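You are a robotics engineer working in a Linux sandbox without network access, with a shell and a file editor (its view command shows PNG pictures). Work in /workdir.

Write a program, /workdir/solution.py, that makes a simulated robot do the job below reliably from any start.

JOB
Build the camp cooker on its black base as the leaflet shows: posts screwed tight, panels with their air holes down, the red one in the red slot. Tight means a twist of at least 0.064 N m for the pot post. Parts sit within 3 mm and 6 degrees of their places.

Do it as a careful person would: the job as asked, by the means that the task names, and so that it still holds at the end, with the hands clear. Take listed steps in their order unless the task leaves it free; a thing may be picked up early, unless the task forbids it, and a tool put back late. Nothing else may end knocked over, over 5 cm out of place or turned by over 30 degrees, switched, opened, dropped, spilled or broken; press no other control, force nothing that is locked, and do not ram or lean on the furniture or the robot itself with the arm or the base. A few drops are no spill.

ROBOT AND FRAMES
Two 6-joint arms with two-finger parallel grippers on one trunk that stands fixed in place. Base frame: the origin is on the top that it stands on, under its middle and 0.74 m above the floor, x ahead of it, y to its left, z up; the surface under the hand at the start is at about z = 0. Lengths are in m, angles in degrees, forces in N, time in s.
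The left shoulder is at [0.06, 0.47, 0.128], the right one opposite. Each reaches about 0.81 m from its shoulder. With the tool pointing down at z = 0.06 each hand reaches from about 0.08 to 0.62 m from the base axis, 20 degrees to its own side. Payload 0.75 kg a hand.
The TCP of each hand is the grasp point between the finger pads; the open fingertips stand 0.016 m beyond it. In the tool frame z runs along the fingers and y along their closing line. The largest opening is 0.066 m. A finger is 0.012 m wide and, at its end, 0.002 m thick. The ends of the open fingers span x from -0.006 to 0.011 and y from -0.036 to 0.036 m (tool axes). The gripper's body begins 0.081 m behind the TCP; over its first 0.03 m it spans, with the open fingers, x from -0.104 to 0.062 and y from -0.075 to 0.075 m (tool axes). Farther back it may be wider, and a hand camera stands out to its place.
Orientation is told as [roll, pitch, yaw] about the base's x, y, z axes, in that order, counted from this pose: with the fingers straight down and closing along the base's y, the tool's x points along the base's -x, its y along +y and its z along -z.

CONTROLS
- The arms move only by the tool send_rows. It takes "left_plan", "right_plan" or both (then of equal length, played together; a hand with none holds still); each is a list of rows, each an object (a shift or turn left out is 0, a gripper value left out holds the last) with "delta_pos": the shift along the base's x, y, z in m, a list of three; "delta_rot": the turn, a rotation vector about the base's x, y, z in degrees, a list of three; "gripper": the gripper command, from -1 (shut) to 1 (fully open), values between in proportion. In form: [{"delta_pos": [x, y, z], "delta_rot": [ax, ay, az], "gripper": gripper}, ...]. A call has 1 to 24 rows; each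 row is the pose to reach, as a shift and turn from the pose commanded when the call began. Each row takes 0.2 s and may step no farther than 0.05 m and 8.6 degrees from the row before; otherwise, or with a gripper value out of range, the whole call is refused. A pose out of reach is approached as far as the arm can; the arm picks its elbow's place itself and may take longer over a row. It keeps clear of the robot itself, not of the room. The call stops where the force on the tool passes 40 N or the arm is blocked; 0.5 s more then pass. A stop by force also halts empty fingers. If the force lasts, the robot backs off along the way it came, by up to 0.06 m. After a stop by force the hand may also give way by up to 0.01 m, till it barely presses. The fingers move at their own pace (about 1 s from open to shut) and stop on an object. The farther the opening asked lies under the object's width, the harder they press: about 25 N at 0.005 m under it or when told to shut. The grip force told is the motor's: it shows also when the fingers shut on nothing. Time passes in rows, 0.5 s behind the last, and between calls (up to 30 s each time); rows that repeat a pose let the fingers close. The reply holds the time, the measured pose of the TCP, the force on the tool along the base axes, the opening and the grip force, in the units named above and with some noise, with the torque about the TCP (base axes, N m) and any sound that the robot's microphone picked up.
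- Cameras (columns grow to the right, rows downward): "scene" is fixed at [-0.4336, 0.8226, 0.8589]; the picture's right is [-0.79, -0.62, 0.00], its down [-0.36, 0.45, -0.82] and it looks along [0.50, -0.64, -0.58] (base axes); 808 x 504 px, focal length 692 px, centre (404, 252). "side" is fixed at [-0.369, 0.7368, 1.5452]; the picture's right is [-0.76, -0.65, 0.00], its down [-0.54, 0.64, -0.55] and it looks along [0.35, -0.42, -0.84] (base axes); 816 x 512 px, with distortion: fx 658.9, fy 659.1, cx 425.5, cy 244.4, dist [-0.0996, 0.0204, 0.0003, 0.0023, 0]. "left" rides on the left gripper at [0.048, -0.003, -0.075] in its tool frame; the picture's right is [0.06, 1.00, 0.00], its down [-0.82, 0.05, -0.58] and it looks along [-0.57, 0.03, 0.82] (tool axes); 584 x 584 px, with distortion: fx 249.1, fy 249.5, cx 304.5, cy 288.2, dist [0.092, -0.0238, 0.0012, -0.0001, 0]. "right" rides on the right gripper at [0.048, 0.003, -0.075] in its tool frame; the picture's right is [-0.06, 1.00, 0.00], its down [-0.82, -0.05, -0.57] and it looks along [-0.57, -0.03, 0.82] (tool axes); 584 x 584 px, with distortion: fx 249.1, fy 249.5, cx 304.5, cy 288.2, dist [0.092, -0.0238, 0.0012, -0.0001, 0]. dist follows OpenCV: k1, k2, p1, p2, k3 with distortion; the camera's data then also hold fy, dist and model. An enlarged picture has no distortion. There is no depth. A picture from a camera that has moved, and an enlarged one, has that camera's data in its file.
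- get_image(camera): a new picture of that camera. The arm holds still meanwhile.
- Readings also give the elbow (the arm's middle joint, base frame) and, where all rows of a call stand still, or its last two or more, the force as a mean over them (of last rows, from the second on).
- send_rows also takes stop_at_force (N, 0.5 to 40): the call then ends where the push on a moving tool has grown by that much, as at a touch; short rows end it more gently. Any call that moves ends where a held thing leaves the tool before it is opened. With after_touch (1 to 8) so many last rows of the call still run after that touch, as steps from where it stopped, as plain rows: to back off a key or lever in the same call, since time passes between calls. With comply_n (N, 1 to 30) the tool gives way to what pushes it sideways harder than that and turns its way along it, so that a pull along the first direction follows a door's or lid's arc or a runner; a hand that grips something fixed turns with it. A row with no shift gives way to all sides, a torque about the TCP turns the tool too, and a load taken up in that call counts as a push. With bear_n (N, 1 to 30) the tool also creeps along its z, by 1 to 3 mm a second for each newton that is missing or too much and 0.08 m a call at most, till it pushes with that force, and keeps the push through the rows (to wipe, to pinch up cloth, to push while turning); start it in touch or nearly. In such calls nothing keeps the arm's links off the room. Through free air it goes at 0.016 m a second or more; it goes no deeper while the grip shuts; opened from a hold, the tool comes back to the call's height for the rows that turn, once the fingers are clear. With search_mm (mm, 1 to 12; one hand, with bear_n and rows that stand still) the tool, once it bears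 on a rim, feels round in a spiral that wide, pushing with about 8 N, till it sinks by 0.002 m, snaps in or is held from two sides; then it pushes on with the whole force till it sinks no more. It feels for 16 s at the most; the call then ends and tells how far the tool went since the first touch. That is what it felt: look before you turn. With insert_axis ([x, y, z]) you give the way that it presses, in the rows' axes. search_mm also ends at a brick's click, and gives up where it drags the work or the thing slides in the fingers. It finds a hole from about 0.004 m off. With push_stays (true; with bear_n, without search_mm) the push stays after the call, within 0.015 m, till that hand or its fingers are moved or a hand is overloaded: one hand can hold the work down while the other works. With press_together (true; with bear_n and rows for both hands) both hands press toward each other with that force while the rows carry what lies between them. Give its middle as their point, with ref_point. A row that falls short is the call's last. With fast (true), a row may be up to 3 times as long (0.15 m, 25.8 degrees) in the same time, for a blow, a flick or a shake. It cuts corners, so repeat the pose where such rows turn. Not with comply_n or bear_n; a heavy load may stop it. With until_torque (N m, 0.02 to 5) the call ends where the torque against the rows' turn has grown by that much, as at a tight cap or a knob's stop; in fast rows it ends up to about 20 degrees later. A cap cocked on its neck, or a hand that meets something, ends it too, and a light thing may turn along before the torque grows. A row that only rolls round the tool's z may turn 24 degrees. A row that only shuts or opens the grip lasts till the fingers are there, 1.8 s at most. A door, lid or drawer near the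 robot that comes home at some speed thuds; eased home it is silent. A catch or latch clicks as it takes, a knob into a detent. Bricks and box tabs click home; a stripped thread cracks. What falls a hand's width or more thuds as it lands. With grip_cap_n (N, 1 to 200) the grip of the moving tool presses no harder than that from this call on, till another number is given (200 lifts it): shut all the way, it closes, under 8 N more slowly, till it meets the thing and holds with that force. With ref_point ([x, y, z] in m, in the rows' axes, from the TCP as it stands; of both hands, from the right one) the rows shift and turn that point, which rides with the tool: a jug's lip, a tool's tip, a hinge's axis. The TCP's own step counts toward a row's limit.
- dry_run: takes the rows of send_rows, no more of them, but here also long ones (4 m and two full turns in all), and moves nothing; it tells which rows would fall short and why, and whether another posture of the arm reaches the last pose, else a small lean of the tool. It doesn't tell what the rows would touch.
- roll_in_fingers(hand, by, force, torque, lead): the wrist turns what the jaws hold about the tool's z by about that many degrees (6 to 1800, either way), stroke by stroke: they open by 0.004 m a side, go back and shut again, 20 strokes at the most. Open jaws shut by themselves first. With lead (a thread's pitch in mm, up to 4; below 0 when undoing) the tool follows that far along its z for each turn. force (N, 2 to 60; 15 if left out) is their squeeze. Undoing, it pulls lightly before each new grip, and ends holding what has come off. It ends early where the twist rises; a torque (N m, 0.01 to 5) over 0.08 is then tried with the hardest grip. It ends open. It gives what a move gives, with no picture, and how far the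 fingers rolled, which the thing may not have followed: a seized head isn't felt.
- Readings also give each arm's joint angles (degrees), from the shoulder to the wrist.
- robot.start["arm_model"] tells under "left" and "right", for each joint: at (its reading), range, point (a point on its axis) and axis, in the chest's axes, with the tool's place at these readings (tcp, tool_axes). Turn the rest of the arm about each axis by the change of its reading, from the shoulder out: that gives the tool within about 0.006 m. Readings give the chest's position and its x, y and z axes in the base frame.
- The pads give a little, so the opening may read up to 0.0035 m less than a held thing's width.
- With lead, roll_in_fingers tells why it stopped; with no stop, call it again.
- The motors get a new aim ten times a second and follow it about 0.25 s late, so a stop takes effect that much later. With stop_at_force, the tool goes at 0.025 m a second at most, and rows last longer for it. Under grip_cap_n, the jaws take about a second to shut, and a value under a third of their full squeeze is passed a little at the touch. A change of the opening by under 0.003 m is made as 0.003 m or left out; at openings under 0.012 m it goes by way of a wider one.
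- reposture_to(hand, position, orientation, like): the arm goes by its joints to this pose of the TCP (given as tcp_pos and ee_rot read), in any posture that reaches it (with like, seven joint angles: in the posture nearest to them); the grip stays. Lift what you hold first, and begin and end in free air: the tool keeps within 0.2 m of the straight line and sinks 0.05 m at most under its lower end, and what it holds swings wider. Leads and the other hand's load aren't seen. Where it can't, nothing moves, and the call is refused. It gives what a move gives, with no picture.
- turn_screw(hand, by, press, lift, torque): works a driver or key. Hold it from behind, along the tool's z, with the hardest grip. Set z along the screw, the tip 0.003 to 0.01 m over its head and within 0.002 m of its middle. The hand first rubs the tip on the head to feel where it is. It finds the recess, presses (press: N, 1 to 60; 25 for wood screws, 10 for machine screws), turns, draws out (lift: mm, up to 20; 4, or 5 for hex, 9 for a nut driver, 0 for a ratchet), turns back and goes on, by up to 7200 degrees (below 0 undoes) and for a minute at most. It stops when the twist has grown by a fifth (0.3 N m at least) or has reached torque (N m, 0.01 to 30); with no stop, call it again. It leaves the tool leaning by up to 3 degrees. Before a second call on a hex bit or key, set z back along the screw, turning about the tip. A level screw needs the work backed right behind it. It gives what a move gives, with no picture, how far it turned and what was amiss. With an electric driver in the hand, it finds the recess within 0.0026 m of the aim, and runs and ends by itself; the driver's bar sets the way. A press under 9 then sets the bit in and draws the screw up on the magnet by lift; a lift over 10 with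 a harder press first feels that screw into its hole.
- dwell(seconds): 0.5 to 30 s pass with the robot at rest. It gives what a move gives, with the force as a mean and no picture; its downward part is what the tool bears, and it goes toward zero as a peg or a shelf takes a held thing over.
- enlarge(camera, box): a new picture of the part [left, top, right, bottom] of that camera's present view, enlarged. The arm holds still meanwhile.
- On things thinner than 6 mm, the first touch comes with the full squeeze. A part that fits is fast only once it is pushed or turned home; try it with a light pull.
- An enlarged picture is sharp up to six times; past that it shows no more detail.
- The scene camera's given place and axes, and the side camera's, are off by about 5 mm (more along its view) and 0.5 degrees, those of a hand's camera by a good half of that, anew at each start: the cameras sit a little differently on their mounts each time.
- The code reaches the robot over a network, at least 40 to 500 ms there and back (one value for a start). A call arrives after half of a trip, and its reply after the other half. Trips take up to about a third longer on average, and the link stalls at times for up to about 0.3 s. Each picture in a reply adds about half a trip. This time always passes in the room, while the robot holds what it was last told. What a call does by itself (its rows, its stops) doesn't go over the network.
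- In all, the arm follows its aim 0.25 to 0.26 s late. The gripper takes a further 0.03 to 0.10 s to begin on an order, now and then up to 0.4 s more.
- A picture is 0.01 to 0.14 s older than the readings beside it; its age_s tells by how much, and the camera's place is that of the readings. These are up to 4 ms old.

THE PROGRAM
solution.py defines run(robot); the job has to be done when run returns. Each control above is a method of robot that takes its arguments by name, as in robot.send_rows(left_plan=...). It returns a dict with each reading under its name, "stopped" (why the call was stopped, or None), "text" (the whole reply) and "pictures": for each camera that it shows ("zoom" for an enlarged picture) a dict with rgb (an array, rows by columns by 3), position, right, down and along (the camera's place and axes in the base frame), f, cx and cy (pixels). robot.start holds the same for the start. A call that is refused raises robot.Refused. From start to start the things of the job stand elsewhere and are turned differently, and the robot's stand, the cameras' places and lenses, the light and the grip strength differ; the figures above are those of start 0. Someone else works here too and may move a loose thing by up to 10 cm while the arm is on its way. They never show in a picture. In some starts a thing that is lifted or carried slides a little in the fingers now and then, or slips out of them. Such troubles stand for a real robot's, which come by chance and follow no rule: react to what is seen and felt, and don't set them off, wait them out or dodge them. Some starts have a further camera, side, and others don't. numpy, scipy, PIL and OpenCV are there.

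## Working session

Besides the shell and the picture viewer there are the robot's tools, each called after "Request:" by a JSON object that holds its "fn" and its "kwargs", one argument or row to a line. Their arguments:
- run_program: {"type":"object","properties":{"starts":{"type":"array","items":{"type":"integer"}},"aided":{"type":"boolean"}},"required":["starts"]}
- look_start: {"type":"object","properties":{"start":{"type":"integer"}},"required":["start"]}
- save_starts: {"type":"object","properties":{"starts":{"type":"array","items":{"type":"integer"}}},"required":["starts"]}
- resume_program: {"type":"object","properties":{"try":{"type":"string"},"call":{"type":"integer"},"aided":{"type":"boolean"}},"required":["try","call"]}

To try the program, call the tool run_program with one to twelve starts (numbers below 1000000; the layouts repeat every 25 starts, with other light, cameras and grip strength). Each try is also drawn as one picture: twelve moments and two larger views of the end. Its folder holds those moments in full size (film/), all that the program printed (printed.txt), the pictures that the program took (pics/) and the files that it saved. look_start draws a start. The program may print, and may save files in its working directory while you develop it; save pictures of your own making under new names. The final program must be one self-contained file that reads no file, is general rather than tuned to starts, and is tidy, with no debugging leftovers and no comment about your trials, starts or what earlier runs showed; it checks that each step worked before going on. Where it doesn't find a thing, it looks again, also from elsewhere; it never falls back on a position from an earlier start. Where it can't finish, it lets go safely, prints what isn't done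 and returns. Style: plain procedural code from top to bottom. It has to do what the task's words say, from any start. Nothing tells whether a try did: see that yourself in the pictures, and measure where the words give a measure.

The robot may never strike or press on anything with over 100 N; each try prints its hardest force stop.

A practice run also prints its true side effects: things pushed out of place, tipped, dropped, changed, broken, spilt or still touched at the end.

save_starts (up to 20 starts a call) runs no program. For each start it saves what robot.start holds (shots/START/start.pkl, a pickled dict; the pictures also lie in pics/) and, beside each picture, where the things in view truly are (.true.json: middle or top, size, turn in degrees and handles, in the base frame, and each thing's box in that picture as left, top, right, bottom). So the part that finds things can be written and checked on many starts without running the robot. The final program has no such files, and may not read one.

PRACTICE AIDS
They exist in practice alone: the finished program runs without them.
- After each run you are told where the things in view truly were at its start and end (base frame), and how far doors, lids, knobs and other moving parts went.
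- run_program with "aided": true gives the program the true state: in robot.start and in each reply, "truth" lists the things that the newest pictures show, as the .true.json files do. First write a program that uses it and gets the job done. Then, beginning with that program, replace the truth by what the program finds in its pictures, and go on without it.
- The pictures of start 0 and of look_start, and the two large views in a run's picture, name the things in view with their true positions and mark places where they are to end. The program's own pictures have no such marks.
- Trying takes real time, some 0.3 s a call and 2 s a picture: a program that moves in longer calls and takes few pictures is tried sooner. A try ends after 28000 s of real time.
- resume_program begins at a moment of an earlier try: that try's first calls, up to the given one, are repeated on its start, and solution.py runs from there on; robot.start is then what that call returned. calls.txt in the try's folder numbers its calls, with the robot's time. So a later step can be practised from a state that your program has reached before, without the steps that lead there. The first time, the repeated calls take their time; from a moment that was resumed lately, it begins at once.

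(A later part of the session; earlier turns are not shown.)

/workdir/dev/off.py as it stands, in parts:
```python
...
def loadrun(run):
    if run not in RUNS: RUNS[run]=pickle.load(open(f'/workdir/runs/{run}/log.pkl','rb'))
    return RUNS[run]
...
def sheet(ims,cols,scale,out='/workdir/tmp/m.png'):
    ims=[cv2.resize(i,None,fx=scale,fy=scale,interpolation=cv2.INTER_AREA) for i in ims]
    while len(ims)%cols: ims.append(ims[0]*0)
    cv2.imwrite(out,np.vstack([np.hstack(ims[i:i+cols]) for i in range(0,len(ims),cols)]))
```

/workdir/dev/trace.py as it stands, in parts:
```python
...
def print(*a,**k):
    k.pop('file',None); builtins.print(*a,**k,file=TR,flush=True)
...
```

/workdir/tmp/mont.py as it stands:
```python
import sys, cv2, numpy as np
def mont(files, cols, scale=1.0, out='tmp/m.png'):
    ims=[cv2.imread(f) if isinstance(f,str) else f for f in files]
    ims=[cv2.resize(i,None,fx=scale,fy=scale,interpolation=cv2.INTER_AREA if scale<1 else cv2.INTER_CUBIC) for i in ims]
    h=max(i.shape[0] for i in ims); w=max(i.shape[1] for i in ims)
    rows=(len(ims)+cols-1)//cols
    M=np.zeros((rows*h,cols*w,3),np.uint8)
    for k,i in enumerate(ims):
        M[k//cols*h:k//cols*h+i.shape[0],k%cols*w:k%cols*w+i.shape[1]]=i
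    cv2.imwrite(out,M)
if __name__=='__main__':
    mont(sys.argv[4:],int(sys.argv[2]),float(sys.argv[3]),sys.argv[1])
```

```bash
cd /workdir && cat dev/wrap.py dev/trace.py dev/x3.py; cat dev/fits.py; ls tmp | tr '\n' ' '
```

```text
# ======== development wrapper
import pickle, time, os, traceback
np.set_printoptions(precision=2,suppress=True,linewidth=220)
S6=np.array([1e3,1e3,1e3,57.296,57.296,57.296])
LOG=[]; TRUTH={}; NFIT=[0]; DEV=SimpleNamespace(draw=True,save=True,nview=0)
class Proxy:
    def __init__(s,r): s._r=r; s.start=r.start; s.Refused=r.Refused; s.n=0; s.truth=r.start.get('truth')
    def __getattr__(s,name):
        def f(**k):
            r=getattr(s._r,name)(**k); s.n+=1
            if r.get('truth') is not None: s.truth=r['truth']
            LOG.append(dict(n=s.n,name=name,args=k,r={a:b for a,b in r.items() if a!='pictures'}))
            ex=[t for t in r['text'].split('\n') if t.split(':')[0] not in r and 'times;' not in t and t!='taken']
            if ex or r['stopped']: print(f'   [{s.n} {name}]',r['stopped'],ex)
            return r
        return f
def truth(name,near=None):
    T=[t for t in cell.robot.truth or [] if name in t['name']]
    if near is not None: T=sorted(T,key=lambda t:norm(np.array(t['centre'])-near))[:1]
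    return [(t['centre'],t['yaw'],t['tilt']) for t in T]
T0={}
def to_world(p):
    b=T0['cooker base'][0]; return apply(cell.base@inv(shift(b['centre'][0],b['centre'][1],MAT)@spin((b['yaw']+90)*DEG)),p)
def calib_report(arm):
    u=arm.unknowns; print(arm.hand,'base',untwist(cell.base)*S6,'stand',u[:6]*S6,'zero',u[6:12]/DEG,'sag',u[12:18]/DEG,'mount',u[18:]*S6)
    R=np.array([untwist(inv(s.base)@inv(true_tool(arm,s.joints)@true_mount(arm))@cell.base)*S6 for s in arm.sightings])
    print('   n',len(R),'res rms',np.sqrt((R**2).mean(0)),'max',abs(R).max(0))
def packview(v): return dict(hand=v.arm.hand,joints=v.joints,opening=v.opening,dist=v.dist,fx=v.fx,fy=v.fy,cx=v.cx,cy=v.cy,tool=v.tool,camera=v.camera,id=v.id,parts=[(p.thing.name,pose_of(p)) for p in cell.parts])
VIEWS={}; FITS=[]
_mv=make_view
def make_view(arm,picture):
    v=_mv(arm,picture); DEV.nview+=1; v.id=DEV.nview; v.rgb=picture['rgb']; v.call=cell.robot.n; VIEWS[v.id]=dict(packview(v),call=v.call,truth=cell.robot.truth,base=cell.base)
    if DEV.save: cv2.imwrite(f'v{v.id:03d}.png',picture['rgb'][:,:,::-1])
    return v
def overlay(v,thing,pose,img=None,col=(0,255,0)):
    img=v.rgb[:,:,::-1].copy() if img is None else img; E=showing(v,thing,pose)
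    if len(E):
        for u in edge_spots(v,pose,E)[0]: cv2.circle(img,(int(u[0]*16),int(u[1]*16)),18,col,-1,cv2.LINE_AA,4)
    return img
_fp=fit_pose
def fit_pose(views,thing,pose,doubt,reaches=(8,5,3,2),prior=None,pivot=np.eye(4)):
    f=_fp(views,thing,pose,doubt,reaches,prior,pivot); NFIT[0]+=1
    FITS.append(dict(n=NFIT[0],views=[packview(v) for v in views],pivot=pivot,thing=thing.name,pose0=pose,prior=prior,doubt=doubt,pose=f.pose,share=f.share,count=f.count))
    if DEV.draw: print(f'      fit{NFIT[0]} c{cell.robot.n} v{[v.id for v in views]} {thing.name} share {f.share:.2f} n {f.count} at',f.pose[:3,3]*1e3,f'tilt {tilt_of(f.pose)/DEG:.1f} d',gap(pose if prior is None else prior,f.pose)*S6)
    return f
def dev_run(robot,body):
    t0=time.time(); c0=time.process_time()
    for t in robot.start.get('truth') or []: T0.setdefault(t['name'],[]).append(t)
    try: body(Proxy(robot))
    except Exception: traceback.print_exc(file=__import__('sys').stdout)
    print('real',round(time.time()-t0),'cpu',round(time.process_time()-c0))
    pickle.dump(dict(log=LOG,views=VIEWS,fits=FITS,extra=getattr(DEV,'extra',None),start={a:b for a,b in robot.start.items() if a!='pictures'}),open('log.pkl','wb'))
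def checkpoint(name,**more):
    keep={k:v for k,v in vars(cell).items() if k not in('robot','reading','views')}
    for a in cell.arms: a.lens.rgb=None; a.lens.slopes={}; a.lens.image=np.zeros(a.lens.image.shape[:2]+(0,),np.float32)
    class P(pickle.Pickler):
        def persistent_id(s,o):
            if isinstance(o,SimpleNamespace) and hasattr(o,'edges') and hasattr(o,'hulls'): return o.name
    with open(f'ck_{name}.pkl','wb') as f: P(f).dump(dict(cell=keep,n=cell.robot.n,T0=T0,more=more,nview=DEV.nview))
    print(f'## checkpoint {name} at call {cell.robot.n} clock {cell.reading["clock"]}')
def restore(robot):
    import base64,io,zlib
    class U(pickle.Unpickler):
        def persistent_load(s,n): return [t for t in globals().values() if isinstance(t,SimpleNamespace) and hasattr(t,'hulls') and t.name==n][0]
    d=U(io.BytesIO(zlib.decompress(base64.b64decode(CK)))).load()
    vars(cell).update(d['cell']); cell.robot=robot; robot.n=d['n']; T0.clear(); T0.update(d['T0']); DEV.nview=d['nview']; cell.snags=[]; old=[a.joints.copy() for a in cell.arms]; take_reading(robot.start)
    for p in cell.parts: p.leeway=getattr(p,'leeway',0.0015)
    for a,q in zip(cell.arms,old):
        if abs(a.joints-q).max()>0.5*DEG: a.lead=a.lead*0; a.bias=a.bias*0; a.aim=aim_for(a,a.joints)
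    return d['more']
def state(arm,tag=''):
    T=true_tool(arm); print(f'  {tag} c{cell.robot.n} t{cell.reading["clock"]} {arm.hand} at',T[:3,3]*1e3,'open',round(arm.opening*1e3,1),'grip',cell.reading[arm.hand+'_finger_force'],'F',arm.force,'M',cell.reading[arm.hand+'_moment'])
# ---- whole-job tracing
import builtins
TR=open('trace.txt','w')
def print(*a,**k):
    k.pop('file',None); builtins.print(*a,**k,file=TR,flush=True)
def say(*a): print(*a); builtins.print(*a)
def now(): return f'c{cell.robot.n} t{cell.reading["clock"]:.0f}'
def F(x): return '['+' '.join(f'{v:.1f}' for v in x)+']'
def err(arm,goal,p): return (gap(true_tool(arm)@shift(*p),goal@shift(*p))*S6)
def _wrap(name,after=None,before=None):
    f=globals()[name]
    def g(*a,**k):
        if before: before(*a,**k)
        r=f(*a,**k)
        if after: after(r,*a,**k)
        return r
    globals()[name]=g
def _moved(tag):
    def h(r,arm,goal,*a,**k):
        p=a[0] if tag=='settle' and a else PAD
        print(f'   {tag:6s} {now()} off',F(-err(arm,goal,p)),'z %.1f'%(true_tool(arm)[2,3]*1e3),'F',F(arm.force))
    return h
_wrap('creep',_moved('creep')); _wrap('settle',_moved('settle'))
_wrap('set_opening',lambda r,arm,w,**k: print(f'   grip   {now()} {w*1e3:.0f} -> {arm.opening*1e3:.1f} {cell.reading[arm.hand+"_finger_force"]}N'))
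_wrap('roll_to',lambda r,arm,part,roll,*a,**k: print(f'   roll   {now()} to {roll/DEG:.0f} at {arm.joints[5]*arm.clockwise/DEG:.0f} off',F(-err(arm,screwing_grip(arm,part,arm.joints[5]*arm.clockwise),PAD)),f'open {arm.opening*1e3:.1f} F',F(arm.force),'Mz',cell.reading[arm.hand+'_moment'][2]))
_wrap('take',before=lambda plan,part: print(f' take {part.thing.name} {now()} {plan.arm.hand} cost {plan.cost:.1f} at',F(plan.start[:3,3]*1e3),'grip',F(apply(plan.grip,PAD)*1e3),f'lean {180-tilt_of(plan.grip)/DEG:.0f}'))
_wrap('slide',before=lambda plan,part: say(f' slide {part.thing.name} {now()} {plan.arm.hand} cost {plan.cost:.1f} lean {180-tilt_of(plan.grip)/DEG:.0f}'))
_wrap('put',before=lambda plan,part: print(f' put {now()}',F(plan.seat[:3,3]*1e3)))
_wrap('release',before=lambda plan,part: print(f' release {now()}'))
_wrap('look_for',before=lambda part,last=None: say(f' look_for {part.thing.name} {now()}',None if last is None else F(last[:3,3]*1e3)),after=lambda r,part,last=None: say('   found',F(part.pose[:3,3]*1e3),f'tilt {tilt_of(part.pose)/DEG:.0f}'))
_wrap('off_seat',lambda r,thing,pose,seat: print(f'   off_seat beside {r[0]*1e3:.1f} above {r[1]*1e3:.1f} tilt {tilt_of(pose)/DEG:.1f}'))
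_wrap('is_seated',lambda r,arm,part,seat: (print(f' seated {r} {now()}'),rel(part.thing,seat)))
_wrap('examine',lambda r,views,thing,pose,racked=False: print(f'   examine {thing.name} {racked} {r[0]:.2f}',F(r[1][:3,3]*1e3)))
NAMES={'pot post':POST,'priming pan':PAN,'red can stove':STOVE,'copper filler cover':COVER,'pot ring':RING,'tall windscreen panel':TALL_PANEL,'low windscreen panel':RED_PANEL,'blue brew pot':POT,'blue brew lid':LID}
def rel(name,seat):
    b=[t for t in cell.robot.truth or [] if t['name']=='cooker base']
    if not b: return
    B=shift(*b[0]['centre'][:2],MAT)@spin((b[0]['yaw']+90)*DEG); T=[t for t in cell.robot.truth if getattr(NAMES.get(t['name']),'name',0)==name.name]
    if T:
        t=min(T,key=lambda t:norm(apply(inv(B),t['centre'])[:2]-seat[:2,3])); print('   TRUTH',name.name,F((apply(inv(B),t['centre'])-seat[:3,3]-[0,0,t['size'][2]/2])*1e3),'yaw',t['yaw'],'tilt',t['tilt'],'base',b[0]['centre'],b[0]['yaw'],'panels',[x['tilt'] for x in cell.robot.truth if 'panel' in x['name'] and x['foot_top_z'][0]>0.015])

_wrap('plan_wedge',lambda r,part,seat: print(f' plan_wedge {now()} {r.arm.hand} cost {r.cost:.1f} pad',F(apply(r.grip,PAD)*1e3),'axis',F(np.degrees(np.arcsin(r.grip[:2,2]))),'room',F(np.sort(clearances(apply(cell.base@r.seat@r.grip,hand_points(part.thing.clear)),obstacles(part)))[:2]*1e3)))
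_wrap('stands_firm',lambda r,part,seat,w: print(f'   firm {r} {now()} lean %.1f yaw %.2f'%(apply(inv(seat)@part.pose,[0,0,part.thing.top])[1]*1e3,wrap(bearing(part.pose[:3,0])-bearing(seat[:3,0]),np.pi)/DEG)))
_wrap('recover',before=lambda plan,part: say(f' RECOVER {part.thing.name} {now()} {__import__("sys").exc_info()[1]!r} open {plan.arm.opening*1e3:.1f}'))
ALL=list(STEPS); _attempt=attempt; _run=run
def attempt(name,action,*a):
    print('==',name,now())
    def act(*a):
        try: action(*a)
        except Exception as e: say('FAILED',name,now(),repr(e)); traceback.print_exc(file=TR); raise
    ok=_attempt(name,act,*a); k=[s[0] for s in ALL].index(name)+1 if name in [s[0] for s in ALL] else 0
    if ok and k==3 and any(p.pose is None for p in cell.parts): say('missing',[p.thing.name for p in cell.parts if p.pose is None])
    if ok and k>=3: checkpoint('%02d'%k,step=k)
    if ok and k==len(ALL): say('finished',now())
    return ok
def body(robot):
    if CK:
        m=restore(robot); k=m['step'] if 'step' in m else min(m['k']+3,len(ALL)-1); STEPS[:]=ALL[k:]; globals()['start_up']=lambda robot: None
    _run(robot)
def run(robot): dev_run(robot,body)
from off import *
# usage: fits.py run cols scale fitnumbers...
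run=sys.argv[1]; d=loadrun(run); ims=[]
for n in sys.argv[4:]:
    if n[0]=='v': ims.append(cv2.imread(f'/workdir/runs/{run}/v{int(n[1:]):03d}.png')); continue
    f=[f for f in d['fits'] if f['n']==int(n)][0]; v=loadview(run,f['views'][0]); img=overlay(v,THING(f['thing']),f['pose'])
    cv2.putText(img,f"{n} {f['thing']} {f['share']:.2f}",(5,20),0,0.7,(255,255,0),2); ims.append(img)
sheet([cv2.resize(i,(584,584)) for i in ims],int(sys.argv[2]),float(sys.argv[3]))
a.py a.txt b.txt basechk.py basechk2.py basex.pkl before.py body.py cal.pkl cal2.pkl cmd.py cmd2.py cmd3.py cmp_0_1_2.txt cmp_3_4_5.txt cmp_6_7_8.txt cmp_9_13_20.txt cmpplans.py cr.py cr2.py cr3.py e1.py e2.py e3.py e40.py e41.py e42.py e43.py e44.py e45.py e46.py e47.py e48.py e49.py e50.py ed1.py ed2.py ed3.py ed4.py ed40.py ed41.py ed42.py ed5.py ends.py fall.py fall2.py fallchk.py fallchk2.py fing.py fing2.py fing3.py h33.txt h34.txt held3.py heldchk.py id.py ih.py jolt.py landing.py lastchk.py lg.py lidplan.py lidplan2.py lifts.py lyfind.py lyv.py m.png m1.png m2.png m_lid.png m_pot.png mont.py movers.py o.txt offs.py p1.py p2.py p3.py p4.py p5.py p6.py p7.py p8.py pa.txt pb.txt plane.py pn.py pn2.py pn3.py pot1.py pot2.py pot3.py potblue.py potchk.py potyaw.py q.py r1.txt r2.txt redchk.py redchk2.py redw.py refit.py relsh.py relz.py row_100.png row_104.png row_105.png seg.sh selfc.py slides.py slipouts.py st.py standchk.py steps.py sub.py sv.py sv2.py t1.py t2.py t3.py t4.py tab.py tr.py 
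```

View /workdir/runs/051_start338/film.png

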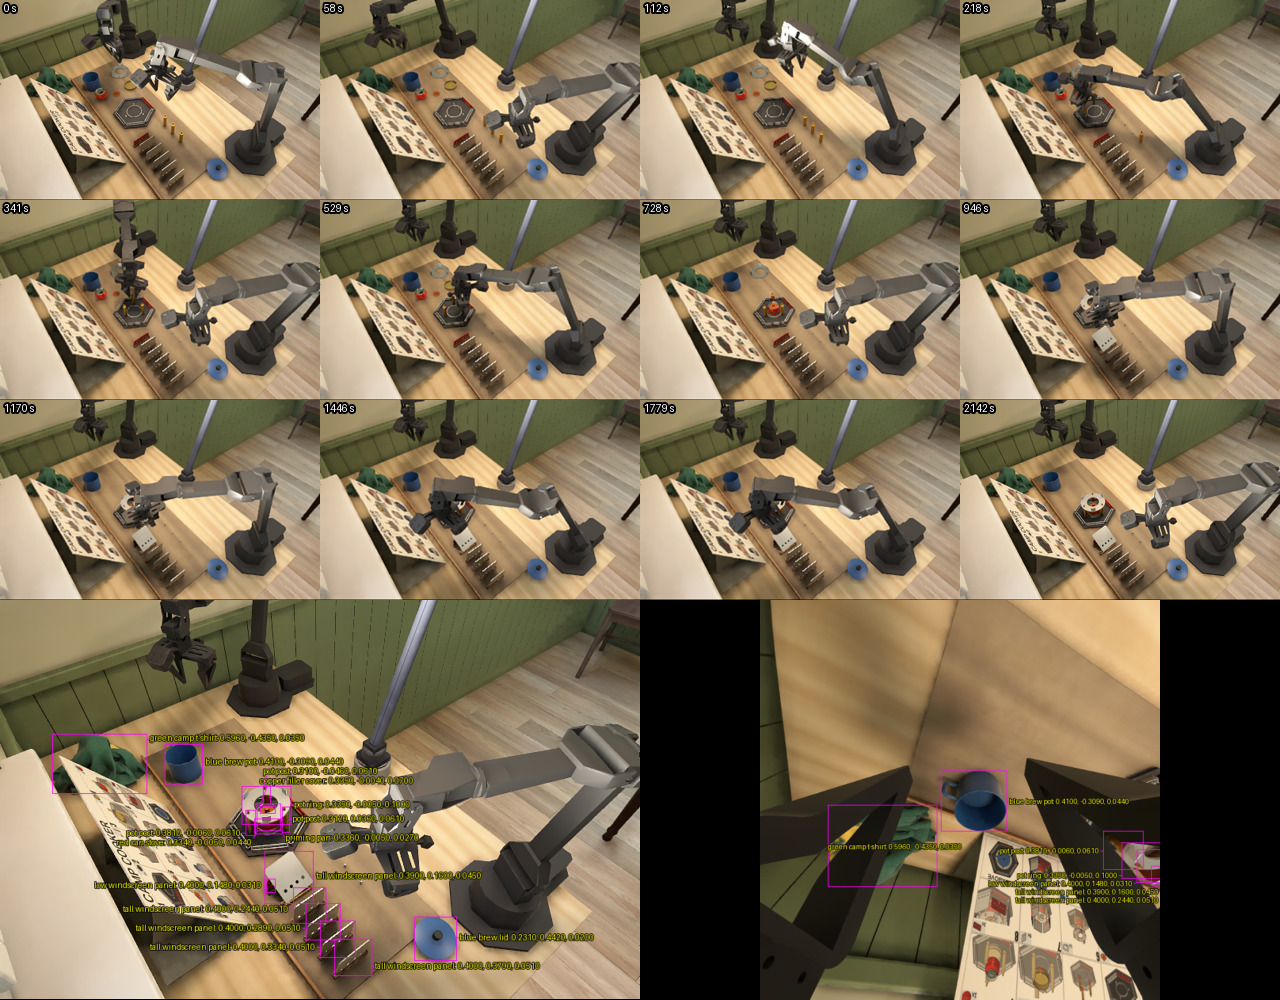

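View /workdir/runs/051_start341/film.png

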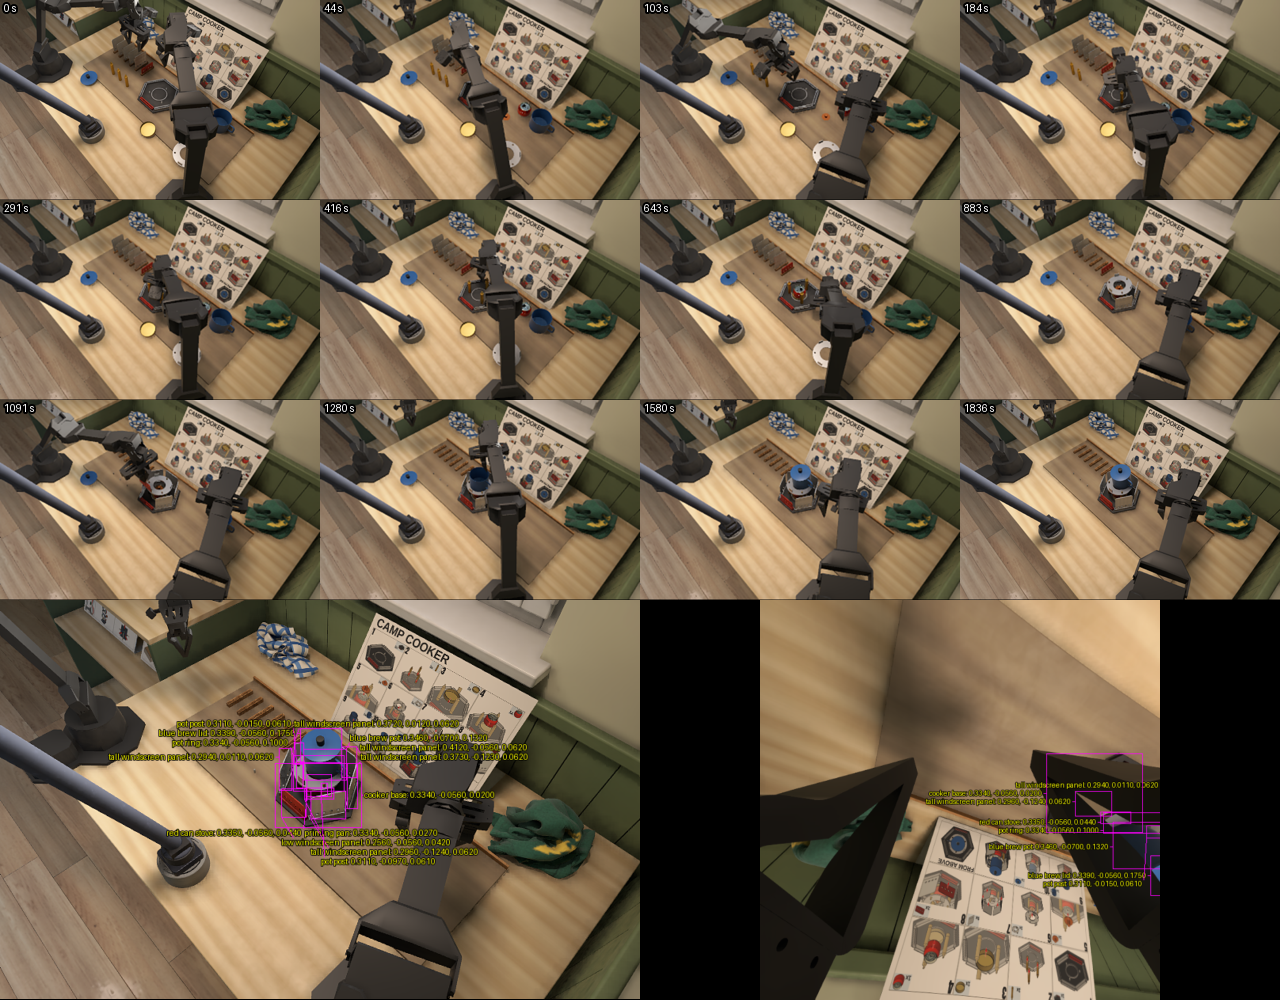

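View /workdir/runs/051_start345/film.png

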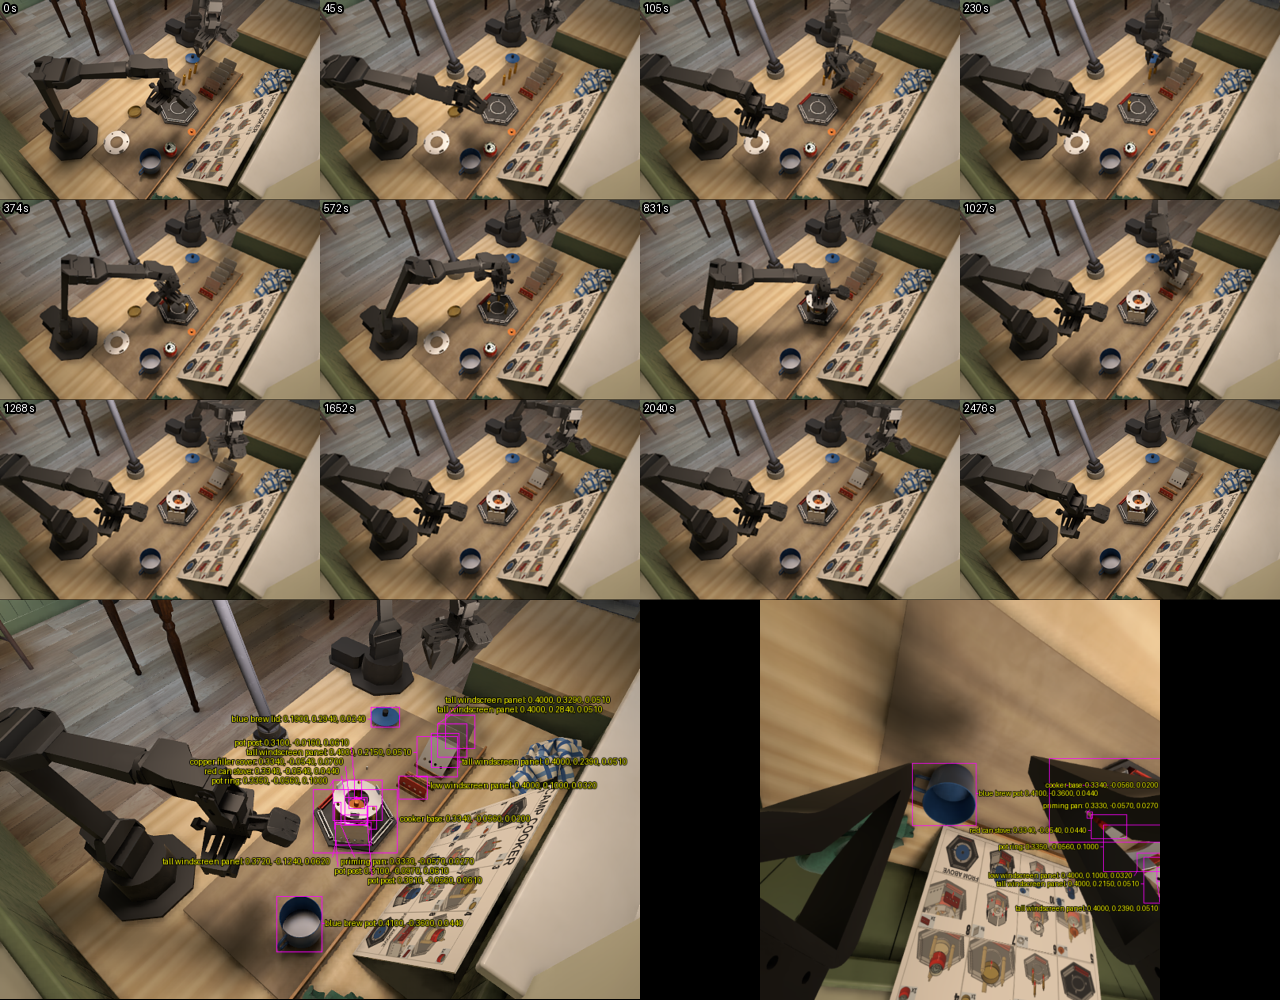

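```bash
cd /workdir && cat tmp/slipouts.py; cat tmp/landing.py | head -30; ls runs | wc -l; ls runs/*/log.pkl | wc -l; ls runs/044_start*/ | head -8; du -sh runs; cat dev/off.py
```

```text
import pickle,glob,sys,numpy as np
tot=0
for f in sorted(sum([glob.glob(f'/workdir/runs/{r}_start*/log.pkl') for r in sys.argv[1:]],[])):
    d=pickle.load(open(f,'rb')); L=d['log']; tot+=1
    for i,e in enumerate(L):
        r=e['r']
        if r.get('stopped') and 'left the tool' in r['stopped']:
            h='left' if 'left_plan' in e['args'] else 'right'; p=np.array(r[h+'_tcp_pos'])
            near=lambda T: sorted(T or [],key=lambda t:np.linalg.norm(np.array(t['centre'])-p))[:1]
            j=i-1
            while j>0 and not L[j]['args'].get('grip_cap_n'): j-=1
            b=[t for t in L[i-1]['r'].get('truth') or [] if t['name']!='cooker base']; q=np.array([x['r'][h+'_tcp_pos'] for x in L[:i] if h+'_tcp_pos' in x['r']][-1])
            b=sorted(b,key=lambda t:np.linalg.norm((np.array(t['centre'])-q)[:2]))[:1]
            after=[t for t in L[min(i+2,len(L)-1)]['r'].get('truth') or [] if b and t['name']==b[0]['name']]
            print(f.split('/')[-2],e['n'],'calls since grip',i-j,r['stopped'][:30],'tcp',q.round(3),'->',p.round(3),[(t['name'],t['centre'],t['tilt']) for t in b],'=>',[(t['centre'],t['yaw'],t['tilt']) for t in near(after)])
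print(tot)
import re,glob,numpy as np,collections
P=collections.defaultdict(list); N=collections.defaultdict(list)
for f in sum([glob.glob(f'/workdir/runs/{r}_start*/trace.txt') for r in ('037','039','041')],[]):
    t=open(f,errors='ignore').read()
    for b in re.split(r'\n take ',t)[1:]:
        name=b.split(' c')[0]
        if '\n put ' not in b: continue
        b=re.split(r'\n release|\n RECOVER',b.split('\n put ')[1])[0]
        L=[]
        for x in re.split(r'\n      fit\d+ c\d+ v\[\d+\] base',b)[1:]:
            cr=re.findall(r'creep +c\d+ t\d+ off \[(\S+) (\S+) (\S+) [^\n]*\n(?:   off_seat[^\n]*\n)?      fit',x)
            if cr: L.append([float(v) for v in cr[0][:2]])
        N[name].append(len(L))
        P[name]+=list(zip(L,L[1:]))
for k,v in P.items():
    if v:
        a=np.array(v); x,y=a[:,0].ravel(),a[:,1].ravel()
        print(k,len(v),'coef %.2f'%(x@y/(x@x)),'rms next %.2f'%np.sqrt((y**2).mean()),'with .6: %.2f'%np.sqrt(((y-.6*x)**2).mean()),np.bincount(N[k]))
188
159
calls.txt
ck_13.pkl
film.png
log.pkl
printed.txt
solution.py
trace.txt
v121.png
13G	runs
import pickle,sys,numpy as np,cv2
sys.path.insert(0,'/workdir/dev'); sys.path.insert(0,'/workdir/tmp')
import core
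from core import *
from mont import mont
np.set_printoptions(precision=2,suppress=True,linewidth=220)
S6=np.array([1e3,1e3,1e3,57.296,57.296,57.296])
cell.parts=[]
RUNS={}
def loadrun(run):
    if run not in RUNS: RUNS[run]=pickle.load(open(f'/workdir/runs/{run}/log.pkl','rb'))
    return RUNS[run]
def loadview(run,d):
    rgb=cv2.imread(f'/workdir/runs/{run}/v{d["id"]:03d}.png')[:,:,::-1].copy()
    v=SimpleNamespace(**d); v.rgb=rgb; v.image=cv2.GaussianBlur(rgb.astype(np.float32),(0,0),0.7); v.slopes={}
    v.arm=SimpleNamespace(hand=d['hand'],held=None); cell.base=RUNS[run]['views'][d['id']]['base'] if RUNS[run]['views'][d['id']]['base'] is not None else shift(.335,0,MAT)
    cell.parts=[SimpleNamespace(thing=THING(n),pose=p,carrier=None) for n,p in d.get('parts',[])]
    return v
def THING(n): return [t for t in vars(core).values() if isinstance(t,SimpleNamespace) and getattr(t,'name',0)==n][0]
def dots(img,uv,col=(0,255,0),r=20):
    for u in uv:
        if np.all(np.abs(u)<3000): cv2.circle(img,(int(u[0]*16),int(u[1]*16)),r,col,-1,cv2.LINE_AA,4)
    return img
def overlay(v,thing,pose,img=None,col=(0,255,0)):
    img=v.rgb[:,:,::-1].copy() if img is None else img; E=showing(v,thing,pose)
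    return dots(img,edge_spots(v,pose,E)[0],col) if len(E) else img
def sheet(ims,cols,scale,out='/workdir/tmp/m.png'):
    ims=[cv2.resize(i,None,fx=scale,fy=scale,interpolation=cv2.INTER_AREA) for i in ims]
    while len(ims)%cols: ims.append(ims[0]*0)
    cv2.imwrite(out,np.vstack([np.hstack(ims[i:i+cols]) for i in range(0,len(ims),cols)]))
```

```bash
cd /workdir && grep -l "slipped out" runs/*/printed.txt runs/*/trace.txt 2>/dev/null | cut -d/ -f2 | sort -u | tr '\n' ' '; echo; grep -h "RECOVER.*slipped" runs/*/trace.txt | awk '{print $2,$3}' | sed 's/ c[0-9]*//' | sort | uniq -c; sed -n 735,830p runs/051_start341/calls.txt | tr '\n' ';'
```

```text
034_start141 037_start203 037_start205 039_start210 041_start302 041_start319 042_start307 042_start312 045_start331 048_start109 051_start337 051_start338 051_start342 051_start345 051_start348 
      1 cover
      2 post
      1 ring
      5 tall panel
735 1279.6 s enlarge;736 1285.2 s send_rows;737 1286.7 s send_rows;738 1290.5 s send_rows;739 1290.6 s enlarge;740 1293.4 s send_rows;741 1295.0 s send_rows;742 1297.1 s send_rows;743 1297.2 s enlarge;744 1302.7 s send_rows;745 1306.0 s send_rows;746 1306.0 s enlarge;747 1306.3 s enlarge;748 1308.6 s send_rows;749 1310.5 s send_rows;750 1310.6 s enlarge;751 1311.7 s send_rows;752 1313.1 s send_rows;753 1315.1 s send_rows;754 1315.2 s enlarge;755 1315.5 s enlarge;756 1321.2 s send_rows;757 1324.0 s send_rows;758 1325.5 s send_rows;759 1330.1 s send_rows;760 1330.2 s enlarge;761 1330.5 s enlarge;762 1332.6 s send_rows;763 1335.5 s send_rows;764 1335.6 s enlarge;765 1335.8 s enlarge;766 1341.3 s send_rows;767 1342.7 s send_rows;768 1348.0 s send_rows;769 1348.1 s enlarge;770 1348.4 s enlarge;771 1351.0 s send_rows;772 1356.6 s send_rows;773 1360.4 s send_rows;774 1360.5 s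 enlarge;775 1360.8 s enlarge;776 1363.4 s send_rows;777 1364.5 s send_rows;778 1364.6 s enlarge;779 1367.0 s send_rows;780 1368.0 s send_rows;781 1369.0 s send_rows;782 1370.6 s send_rows;783 1372.0 s send_rows;784 1372.2 s enlarge;785 1372.5 s enlarge;786 1373.7 s send_rows;787 1374.7 s send_rows;788 1376.3 s send_rows;789 1377.9 s send_rows;790 1378.0 s enlarge;791 1378.3 s enlarge;792 1380.6 s send_rows;793 1380.7 s enlarge;794 1381.0 s enlarge;795 1387.7 s send_rows;796 1390.1 s send_rows;797 1391.5 s send_rows;798 1397.0 s send_rows;799 1397.1 s enlarge;800 1397.4 s enlarge;801 1399.7 s send_rows;802 1405.2 s send_rows;803 1409.4 s send_rows;804 1409.5 s enlarge;805 1409.8 s enlarge;806 1412.0 s send_rows;807 1417.5 s send_rows;808 1419.3 s send_rows;809 1419.4 s enlarge;810 1419.7 s enlarge;811 1425.2 s send_rows;812 1426.6 s send_rows;813 1432.1 s send_rows;814 1433.1 s send_rows;815 1433.2 s enlarge;816 1433.5 s enlarge;817 1439.2 s send_rows;818 1440.3 s send_rows;819 1441.5 s send_rows;820 1445.9 s send_rows;821 1446.0 s enlarge;822 1446.3 s enlarge;823 1453.5 s send_rows;824 1454.5 s send_rows;825 1454.6 s enlarge;826 1454.8 s enlarge;827 1459.1 s send_rows;828 1460.2 s send_rows;829 1465.6 s send_rows;830 1467.2 s send_rows;
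```

```bash
cd /workdir && python3 tmp/slipouts.py 034 037 039 041 042 048 2>&1 | cut -c1-330; for r in 034_start141 037_start203 037_start205 039_start210 041_start302 041_start319 042_start307 042_start312; do echo $r; grep -n "RECOVER\|look_for\|found\|FAILED" runs/$r/trace.txt 2>/dev/null| head -6 | cut -c1-150; ls runs/$r | grep ck_ | tr '\n' ' '; echo; done
```

```text
034_start141 532 calls since grip 1 stopped in row 7 (left hand):  tcp [0.396 0.234 0.099] -> [0.397 0.239 0.129] [('tall windscreen panel', [0.399, 0.237, 0.052], 3)] => [([0.407, 0.264, 0.046], 0.0, 32)]
037_start203 463 calls since grip 1 stopped in row 8 (left hand):  tcp [0.396 0.234 0.097] -> [0.394 0.234 0.127] [('tall windscreen panel', [0.4, 0.236, 0.052], 1)] => [([0.4, 0.235, 0.052], 0.0, 0)]
037_start205 416 calls since grip 1 stopped in row 7 (right hand): tcp [ 0.296 -0.071  0.107] -> [ 0.297 -0.072  0.136] [('tall windscreen panel', [0.297, -0.072, 0.062], 2)] => [([0.297, -0.069, 0.061], -30.0, 6)]
039_start210 95 calls since grip 1 stopped in row 7 (left hand):  tcp [0.264 0.148 0.076] -> [0.264 0.15  0.105] [('pot post', [0.265, 0.15, 0.051], 0)] => [([0.267, 0.144, 0.051], -94.0, 10)]
041_start302 409 calls since grip 1 stopped in row 7 (right hand): tcp [ 0.287 -0.356  0.033] -> [ 0.286 -0.356  0.063] [('pot ring', [0.241, -0.333, 0.02], 0)] => [([0.241, -0.334, 0.02], -179.0, 0)]
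041_start319 557 calls since grip 3 stopped in row 5 (left hand):  tcp [0.399 0.245 0.122] -> [0.398 0.245 0.21 ] [('tall windscreen panel', [0.399, 0.236, 0.082], 1)] => [([0.399, 0.24, 0.057], -1.0, 12)]
042_start307 564 calls since grip 1 stopped in row 8 (left hand):  tcp [0.402 0.327 0.096] -> [0.4   0.327 0.125] [('tall windscreen panel', [0.4, 0.327, 0.052], 3)] => [([0.396, 0.282, 0.022], 0.0, 90)]
042_start312 393 calls since grip 13 stopped in row 23 (right hand) tcp [ 0.326 -0.054  0.13 ] -> [ 0.343 -0.047  0.13 ] [('copper filler cover', [0.324, -0.054, 0.107], 0)] => [([0.3, -0.02, 0.032], -97.0, 138)]
042_start322 321 calls since grip 37 stopped in row 3 (left hand):  tcp [ 0.331 -0.01   0.053] -> [ 0.332 -0.009  0.052] [('priming pan', [0.335, -0.007, 0.027], 0)] => [([0.334, -0.006, 0.027], -81.0, 0)]
048_start109 96 calls since grip 1 stopped in row 7 (left hand):  tcp [0.265 0.153 0.073] -> [0.265 0.155 0.103] [('pot post', [0.265, 0.15, 0.051], 0)] => [([0.265, 0.205, 0.051], -90.0, 0)]
68
034_start141
810: RECOVER tall panel c532 t849 Lost('a part slipped out of the left hand') open 0.0
812: look_for tall panel c534 t852 [391.4 253.6 41.2]
836:   found [397.3 174.1 9.0] tilt 0
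843: RECOVER tall panel c544 t873 Lost('the tall panel is not where it was') open 22.4
845: look_for tall panel c546 t876 [397.3 174.1 9.0]
869:   found [391.8 162.1 9.0] tilt 0
ck_00.pkl ck_01.pkl ck_02.pkl ck_03.pkl ck_04.pkl ck_05.pkl ck_06.pkl ck_07.pkl ck_08.pkl ck_09.pkl ck_10.pkl ck_11.pkl ck_12.pkl 
037_start203
747: RECOVER tall panel c463 t951 Lost('a part slipped out of the left hand') open 0.0
749: look_for tall panel c465 t954 [402.9 244.1 38.5]
773:   found [403.3 243.9 9.0] tilt 0
ck_03.pkl ck_04.pkl ck_05.pkl ck_06.pkl ck_07.pkl ck_08.pkl ck_09.pkl ck_10.pkl ck_11.pkl ck_12.pkl ck_13.pkl ck_14.pkl ck_15.pkl ck_16.pkl ck_17.pkl ck_18.pkl ck_19.pkl ck_20.pkl ck_21.pkl ck_22.pkl ck_23.pkl 
037_start205
656: RECOVER tall panel c416 t803 Lost('a part slipped out of the right hand') open 0.0
666: look_for tall panel c426 t823 [297.1 -67.6 48.2]
688:   found [397.1 418.1 9.0] tilt 0
695: RECOVER tall panel c437 t852 Lost('the tall panel is not where it was') open 21.8
697: look_for tall panel c439 t855 [397.1 418.1 9.0]
765:FAILED tall panel at -60 degrees c484 t949 Trouble('the tall panel was not found')
ck_03.pkl ck_04.pkl ck_05.pkl ck_06.pkl ck_07.pkl ck_08.pkl ck_09.pkl ck_10.pkl ck_11.pkl ck_12.pkl ck_13.pkl 
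039_start210
223: RECOVER post c95 t219 Lost('a part slipped out of the left hand') open 5.0
ck_03.pkl ck_04.pkl ck_05.pkl ck_06.pkl ck_07.pkl ck_08.pkl ck_09.pkl ck_10.pkl ck_11.pkl ck_12.pkl ck_13.pkl ck_14.pkl ck_15.pkl ck_16.pkl ck_17.pkl ck_18.pkl ck_19.pkl ck_20.pkl ck_21.pkl ck_22.pkl ck_23.pkl 
041_start302
719: RECOVER ring c409 t805 Lost('a part slipped out of the right hand') open 0.0
ck_03.pkl ck_04.pkl ck_05.pkl ck_06.pkl ck_07.pkl ck_08.pkl ck_09.pkl ck_10.pkl ck_11.pkl ck_12.pkl ck_13.pkl ck_14.pkl ck_15.pkl ck_16.pkl ck_17.pkl ck_18.pkl ck_19.pkl ck_20.pkl ck_21.pkl ck_22.pkl ck_23.pkl ck_24.pkl 
041_start319
854: RECOVER tall panel c557 t954 Lost('a part slipped out of the left hand') open 0.0
875: RECOVER tall panel c575 t994 Trouble('the left hand cannot reach [ 0.42 -0.05  0.13]') open 0.8
885: look_for tall panel c586 t1022 [405.9 248.2 14.7]
907:   found [406.0 269.5 9.0] tilt 0
914: RECOVER tall panel c596 t1042 Lost('the tall panel is not where it was') open 22.5
920: look_for tall panel c603 t1058 [406.0 269.5 9.0]
ck_03.pkl ck_04.pkl ck_05.pkl ck_06.pkl ck_07.pkl ck_08.pkl ck_09.pkl ck_10.pkl ck_11.pkl ck_12.pkl ck_13.pkl ck_14.pkl ck_15.pkl ck_16.pkl 
042_start307
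946: RECOVER tall panel c564 t1081 Lost('a part slipped out of the left hand') open 0.0
954: look_for tall panel c571 t1097 [382.3 334.4 37.9]
970:   found [416.1 300.2 9.0] tilt 0
977: RECOVER tall panel c583 t1126 Lost('the tall panel is not where it was') open 22.0
985: look_for tall panel c591 t1145 [416.1 300.2 9.0]
1039:FAILED tall panel at 120 degrees c636 t1240 Trouble('the tall panel was not found')
ck_03.pkl ck_04.pkl ck_05.pkl ck_06.pkl ck_07.pkl ck_08.pkl ck_09.pkl ck_10.pkl ck_11.pkl ck_12.pkl ck_13.pkl ck_14.pkl ck_15.pkl ck_16.pkl ck_17.pkl ck_18.pkl 
042_start312
471: RECOVER pan c277 t539 Lost('the pan is not in the fingers') open 0.2
655: RECOVER cover c393 t752 Lost('a part slipped out of the right hand') open 27.5
671: look_for cover c401 t770 [338.3 -51.8 61.4]
713:FAILED checking the stove c447 t853 Trouble('the cover was not found')
753:    return look_for(part, last)
756:  File "solution.py", line 1212, in look_for
ck_03.pkl ck_04.pkl ck_05.pkl ck_06.pkl ck_07.pkl ck_08.pkl ck_09.pkl ck_10.pkl ck_11.pkl ck_12.pkl 
```

```bash
cd /workdir && cat > tmp/tv.py <<'Q'
import sys; sys.path.insert(0,'/workdir/dev')
from off import *
ims=[]
for run,c in (('034_start141',534),('042_start307',571)):
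    d=loadrun(run); V=[v for v in d['views'].values() if v['call']>c][:3]
    print(run,[(v['id'],v['call']) for v in V],[(t['centre'],t['yaw'],t['tilt']) for t in V[1]['truth'] if 'panel' in t['name']])
    ims+=[cv2.imread(f'/workdir/runs/{run}/v{v["id"]:03d}.png') for v in V]
print(V[1]['truth'][0].keys(),[t for t in V[1]['truth'] if 'tall' in t['name']][-1], set(t['name'] for t in V[1]['truth']))
sheet([cv2.resize(i[260:584,130:454],(584,584),interpolation=cv2.INTER_CUBIC) for i in ims],3,0.9)
Q
python3 tmp/tv.py
```

```text
034_start141 [(173, 537), (174, 539), (175, 541)] [([0.4, 0.1, 0.032], 0.0, 0), ([0.373, -0.124, 0.062], -149.0, 0), ([0.298, -0.12, 0.061], -30.0, 6), ([0.407, 0.264, 0.046], 0.0, 32), ([0.4, 0.285, 0.051], 0.0, 7), ([0.4, 0.329, 0.051], 0.0, 6)]
042_start307 [(188, 575), (189, 577), (190, 579)] [([0.4, 0.1, 0.032], 0.0, 0), ([0.374, -0.122, 0.062], 31.0, 0), ([0.296, -0.123, 0.062], -29.0, 0), ([0.412, -0.054, 0.062], -89.0, 0), ([0.373, 0.013, 0.062], 151.0, 0), ([0.396, 0.282, 0.022], 0.0, 90)]
dict_keys(['name', 'centre', 'size', 'yaw', 'tilt', 'foot_top_z']) {'name': 'tall windscreen panel', 'centre': [0.396, 0.282, 0.022], 'size': [0.076, 0.002, 0.085], 'yaw': 0.0, 'tilt': 90, 'foot_top_z': [0.021, 0.023]} {'blue brew pot', 'pot post', 'pot ring', 'priming pan', 'blue brew lid', 'low windscreen panel', 'tall windscreen panel', 'checked dish towel', 'copper filler cover', 'red can stove'}
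```

View /workdir/tmp/m.png

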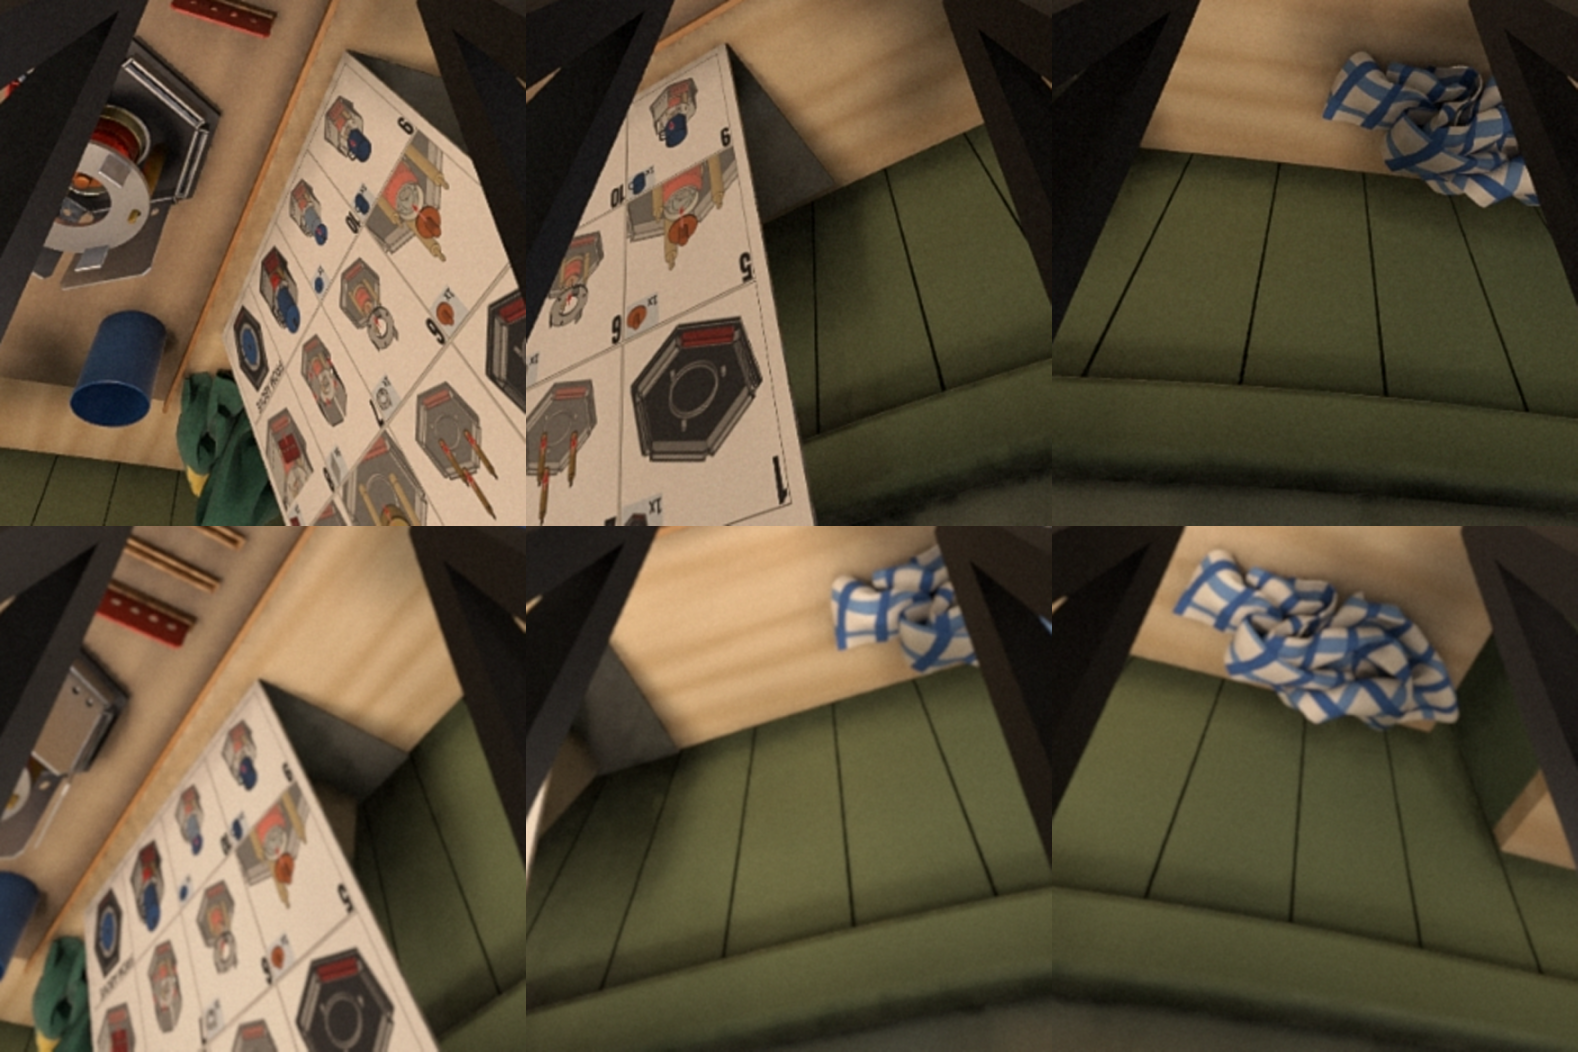

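```bash
cd /workdir && sed -i 's/i\[260:584,130:454\]/i[30:270,180:420]/' tmp/tv.py && python3 tmp/tv.py >/dev/null
```

```text
(no output)
```

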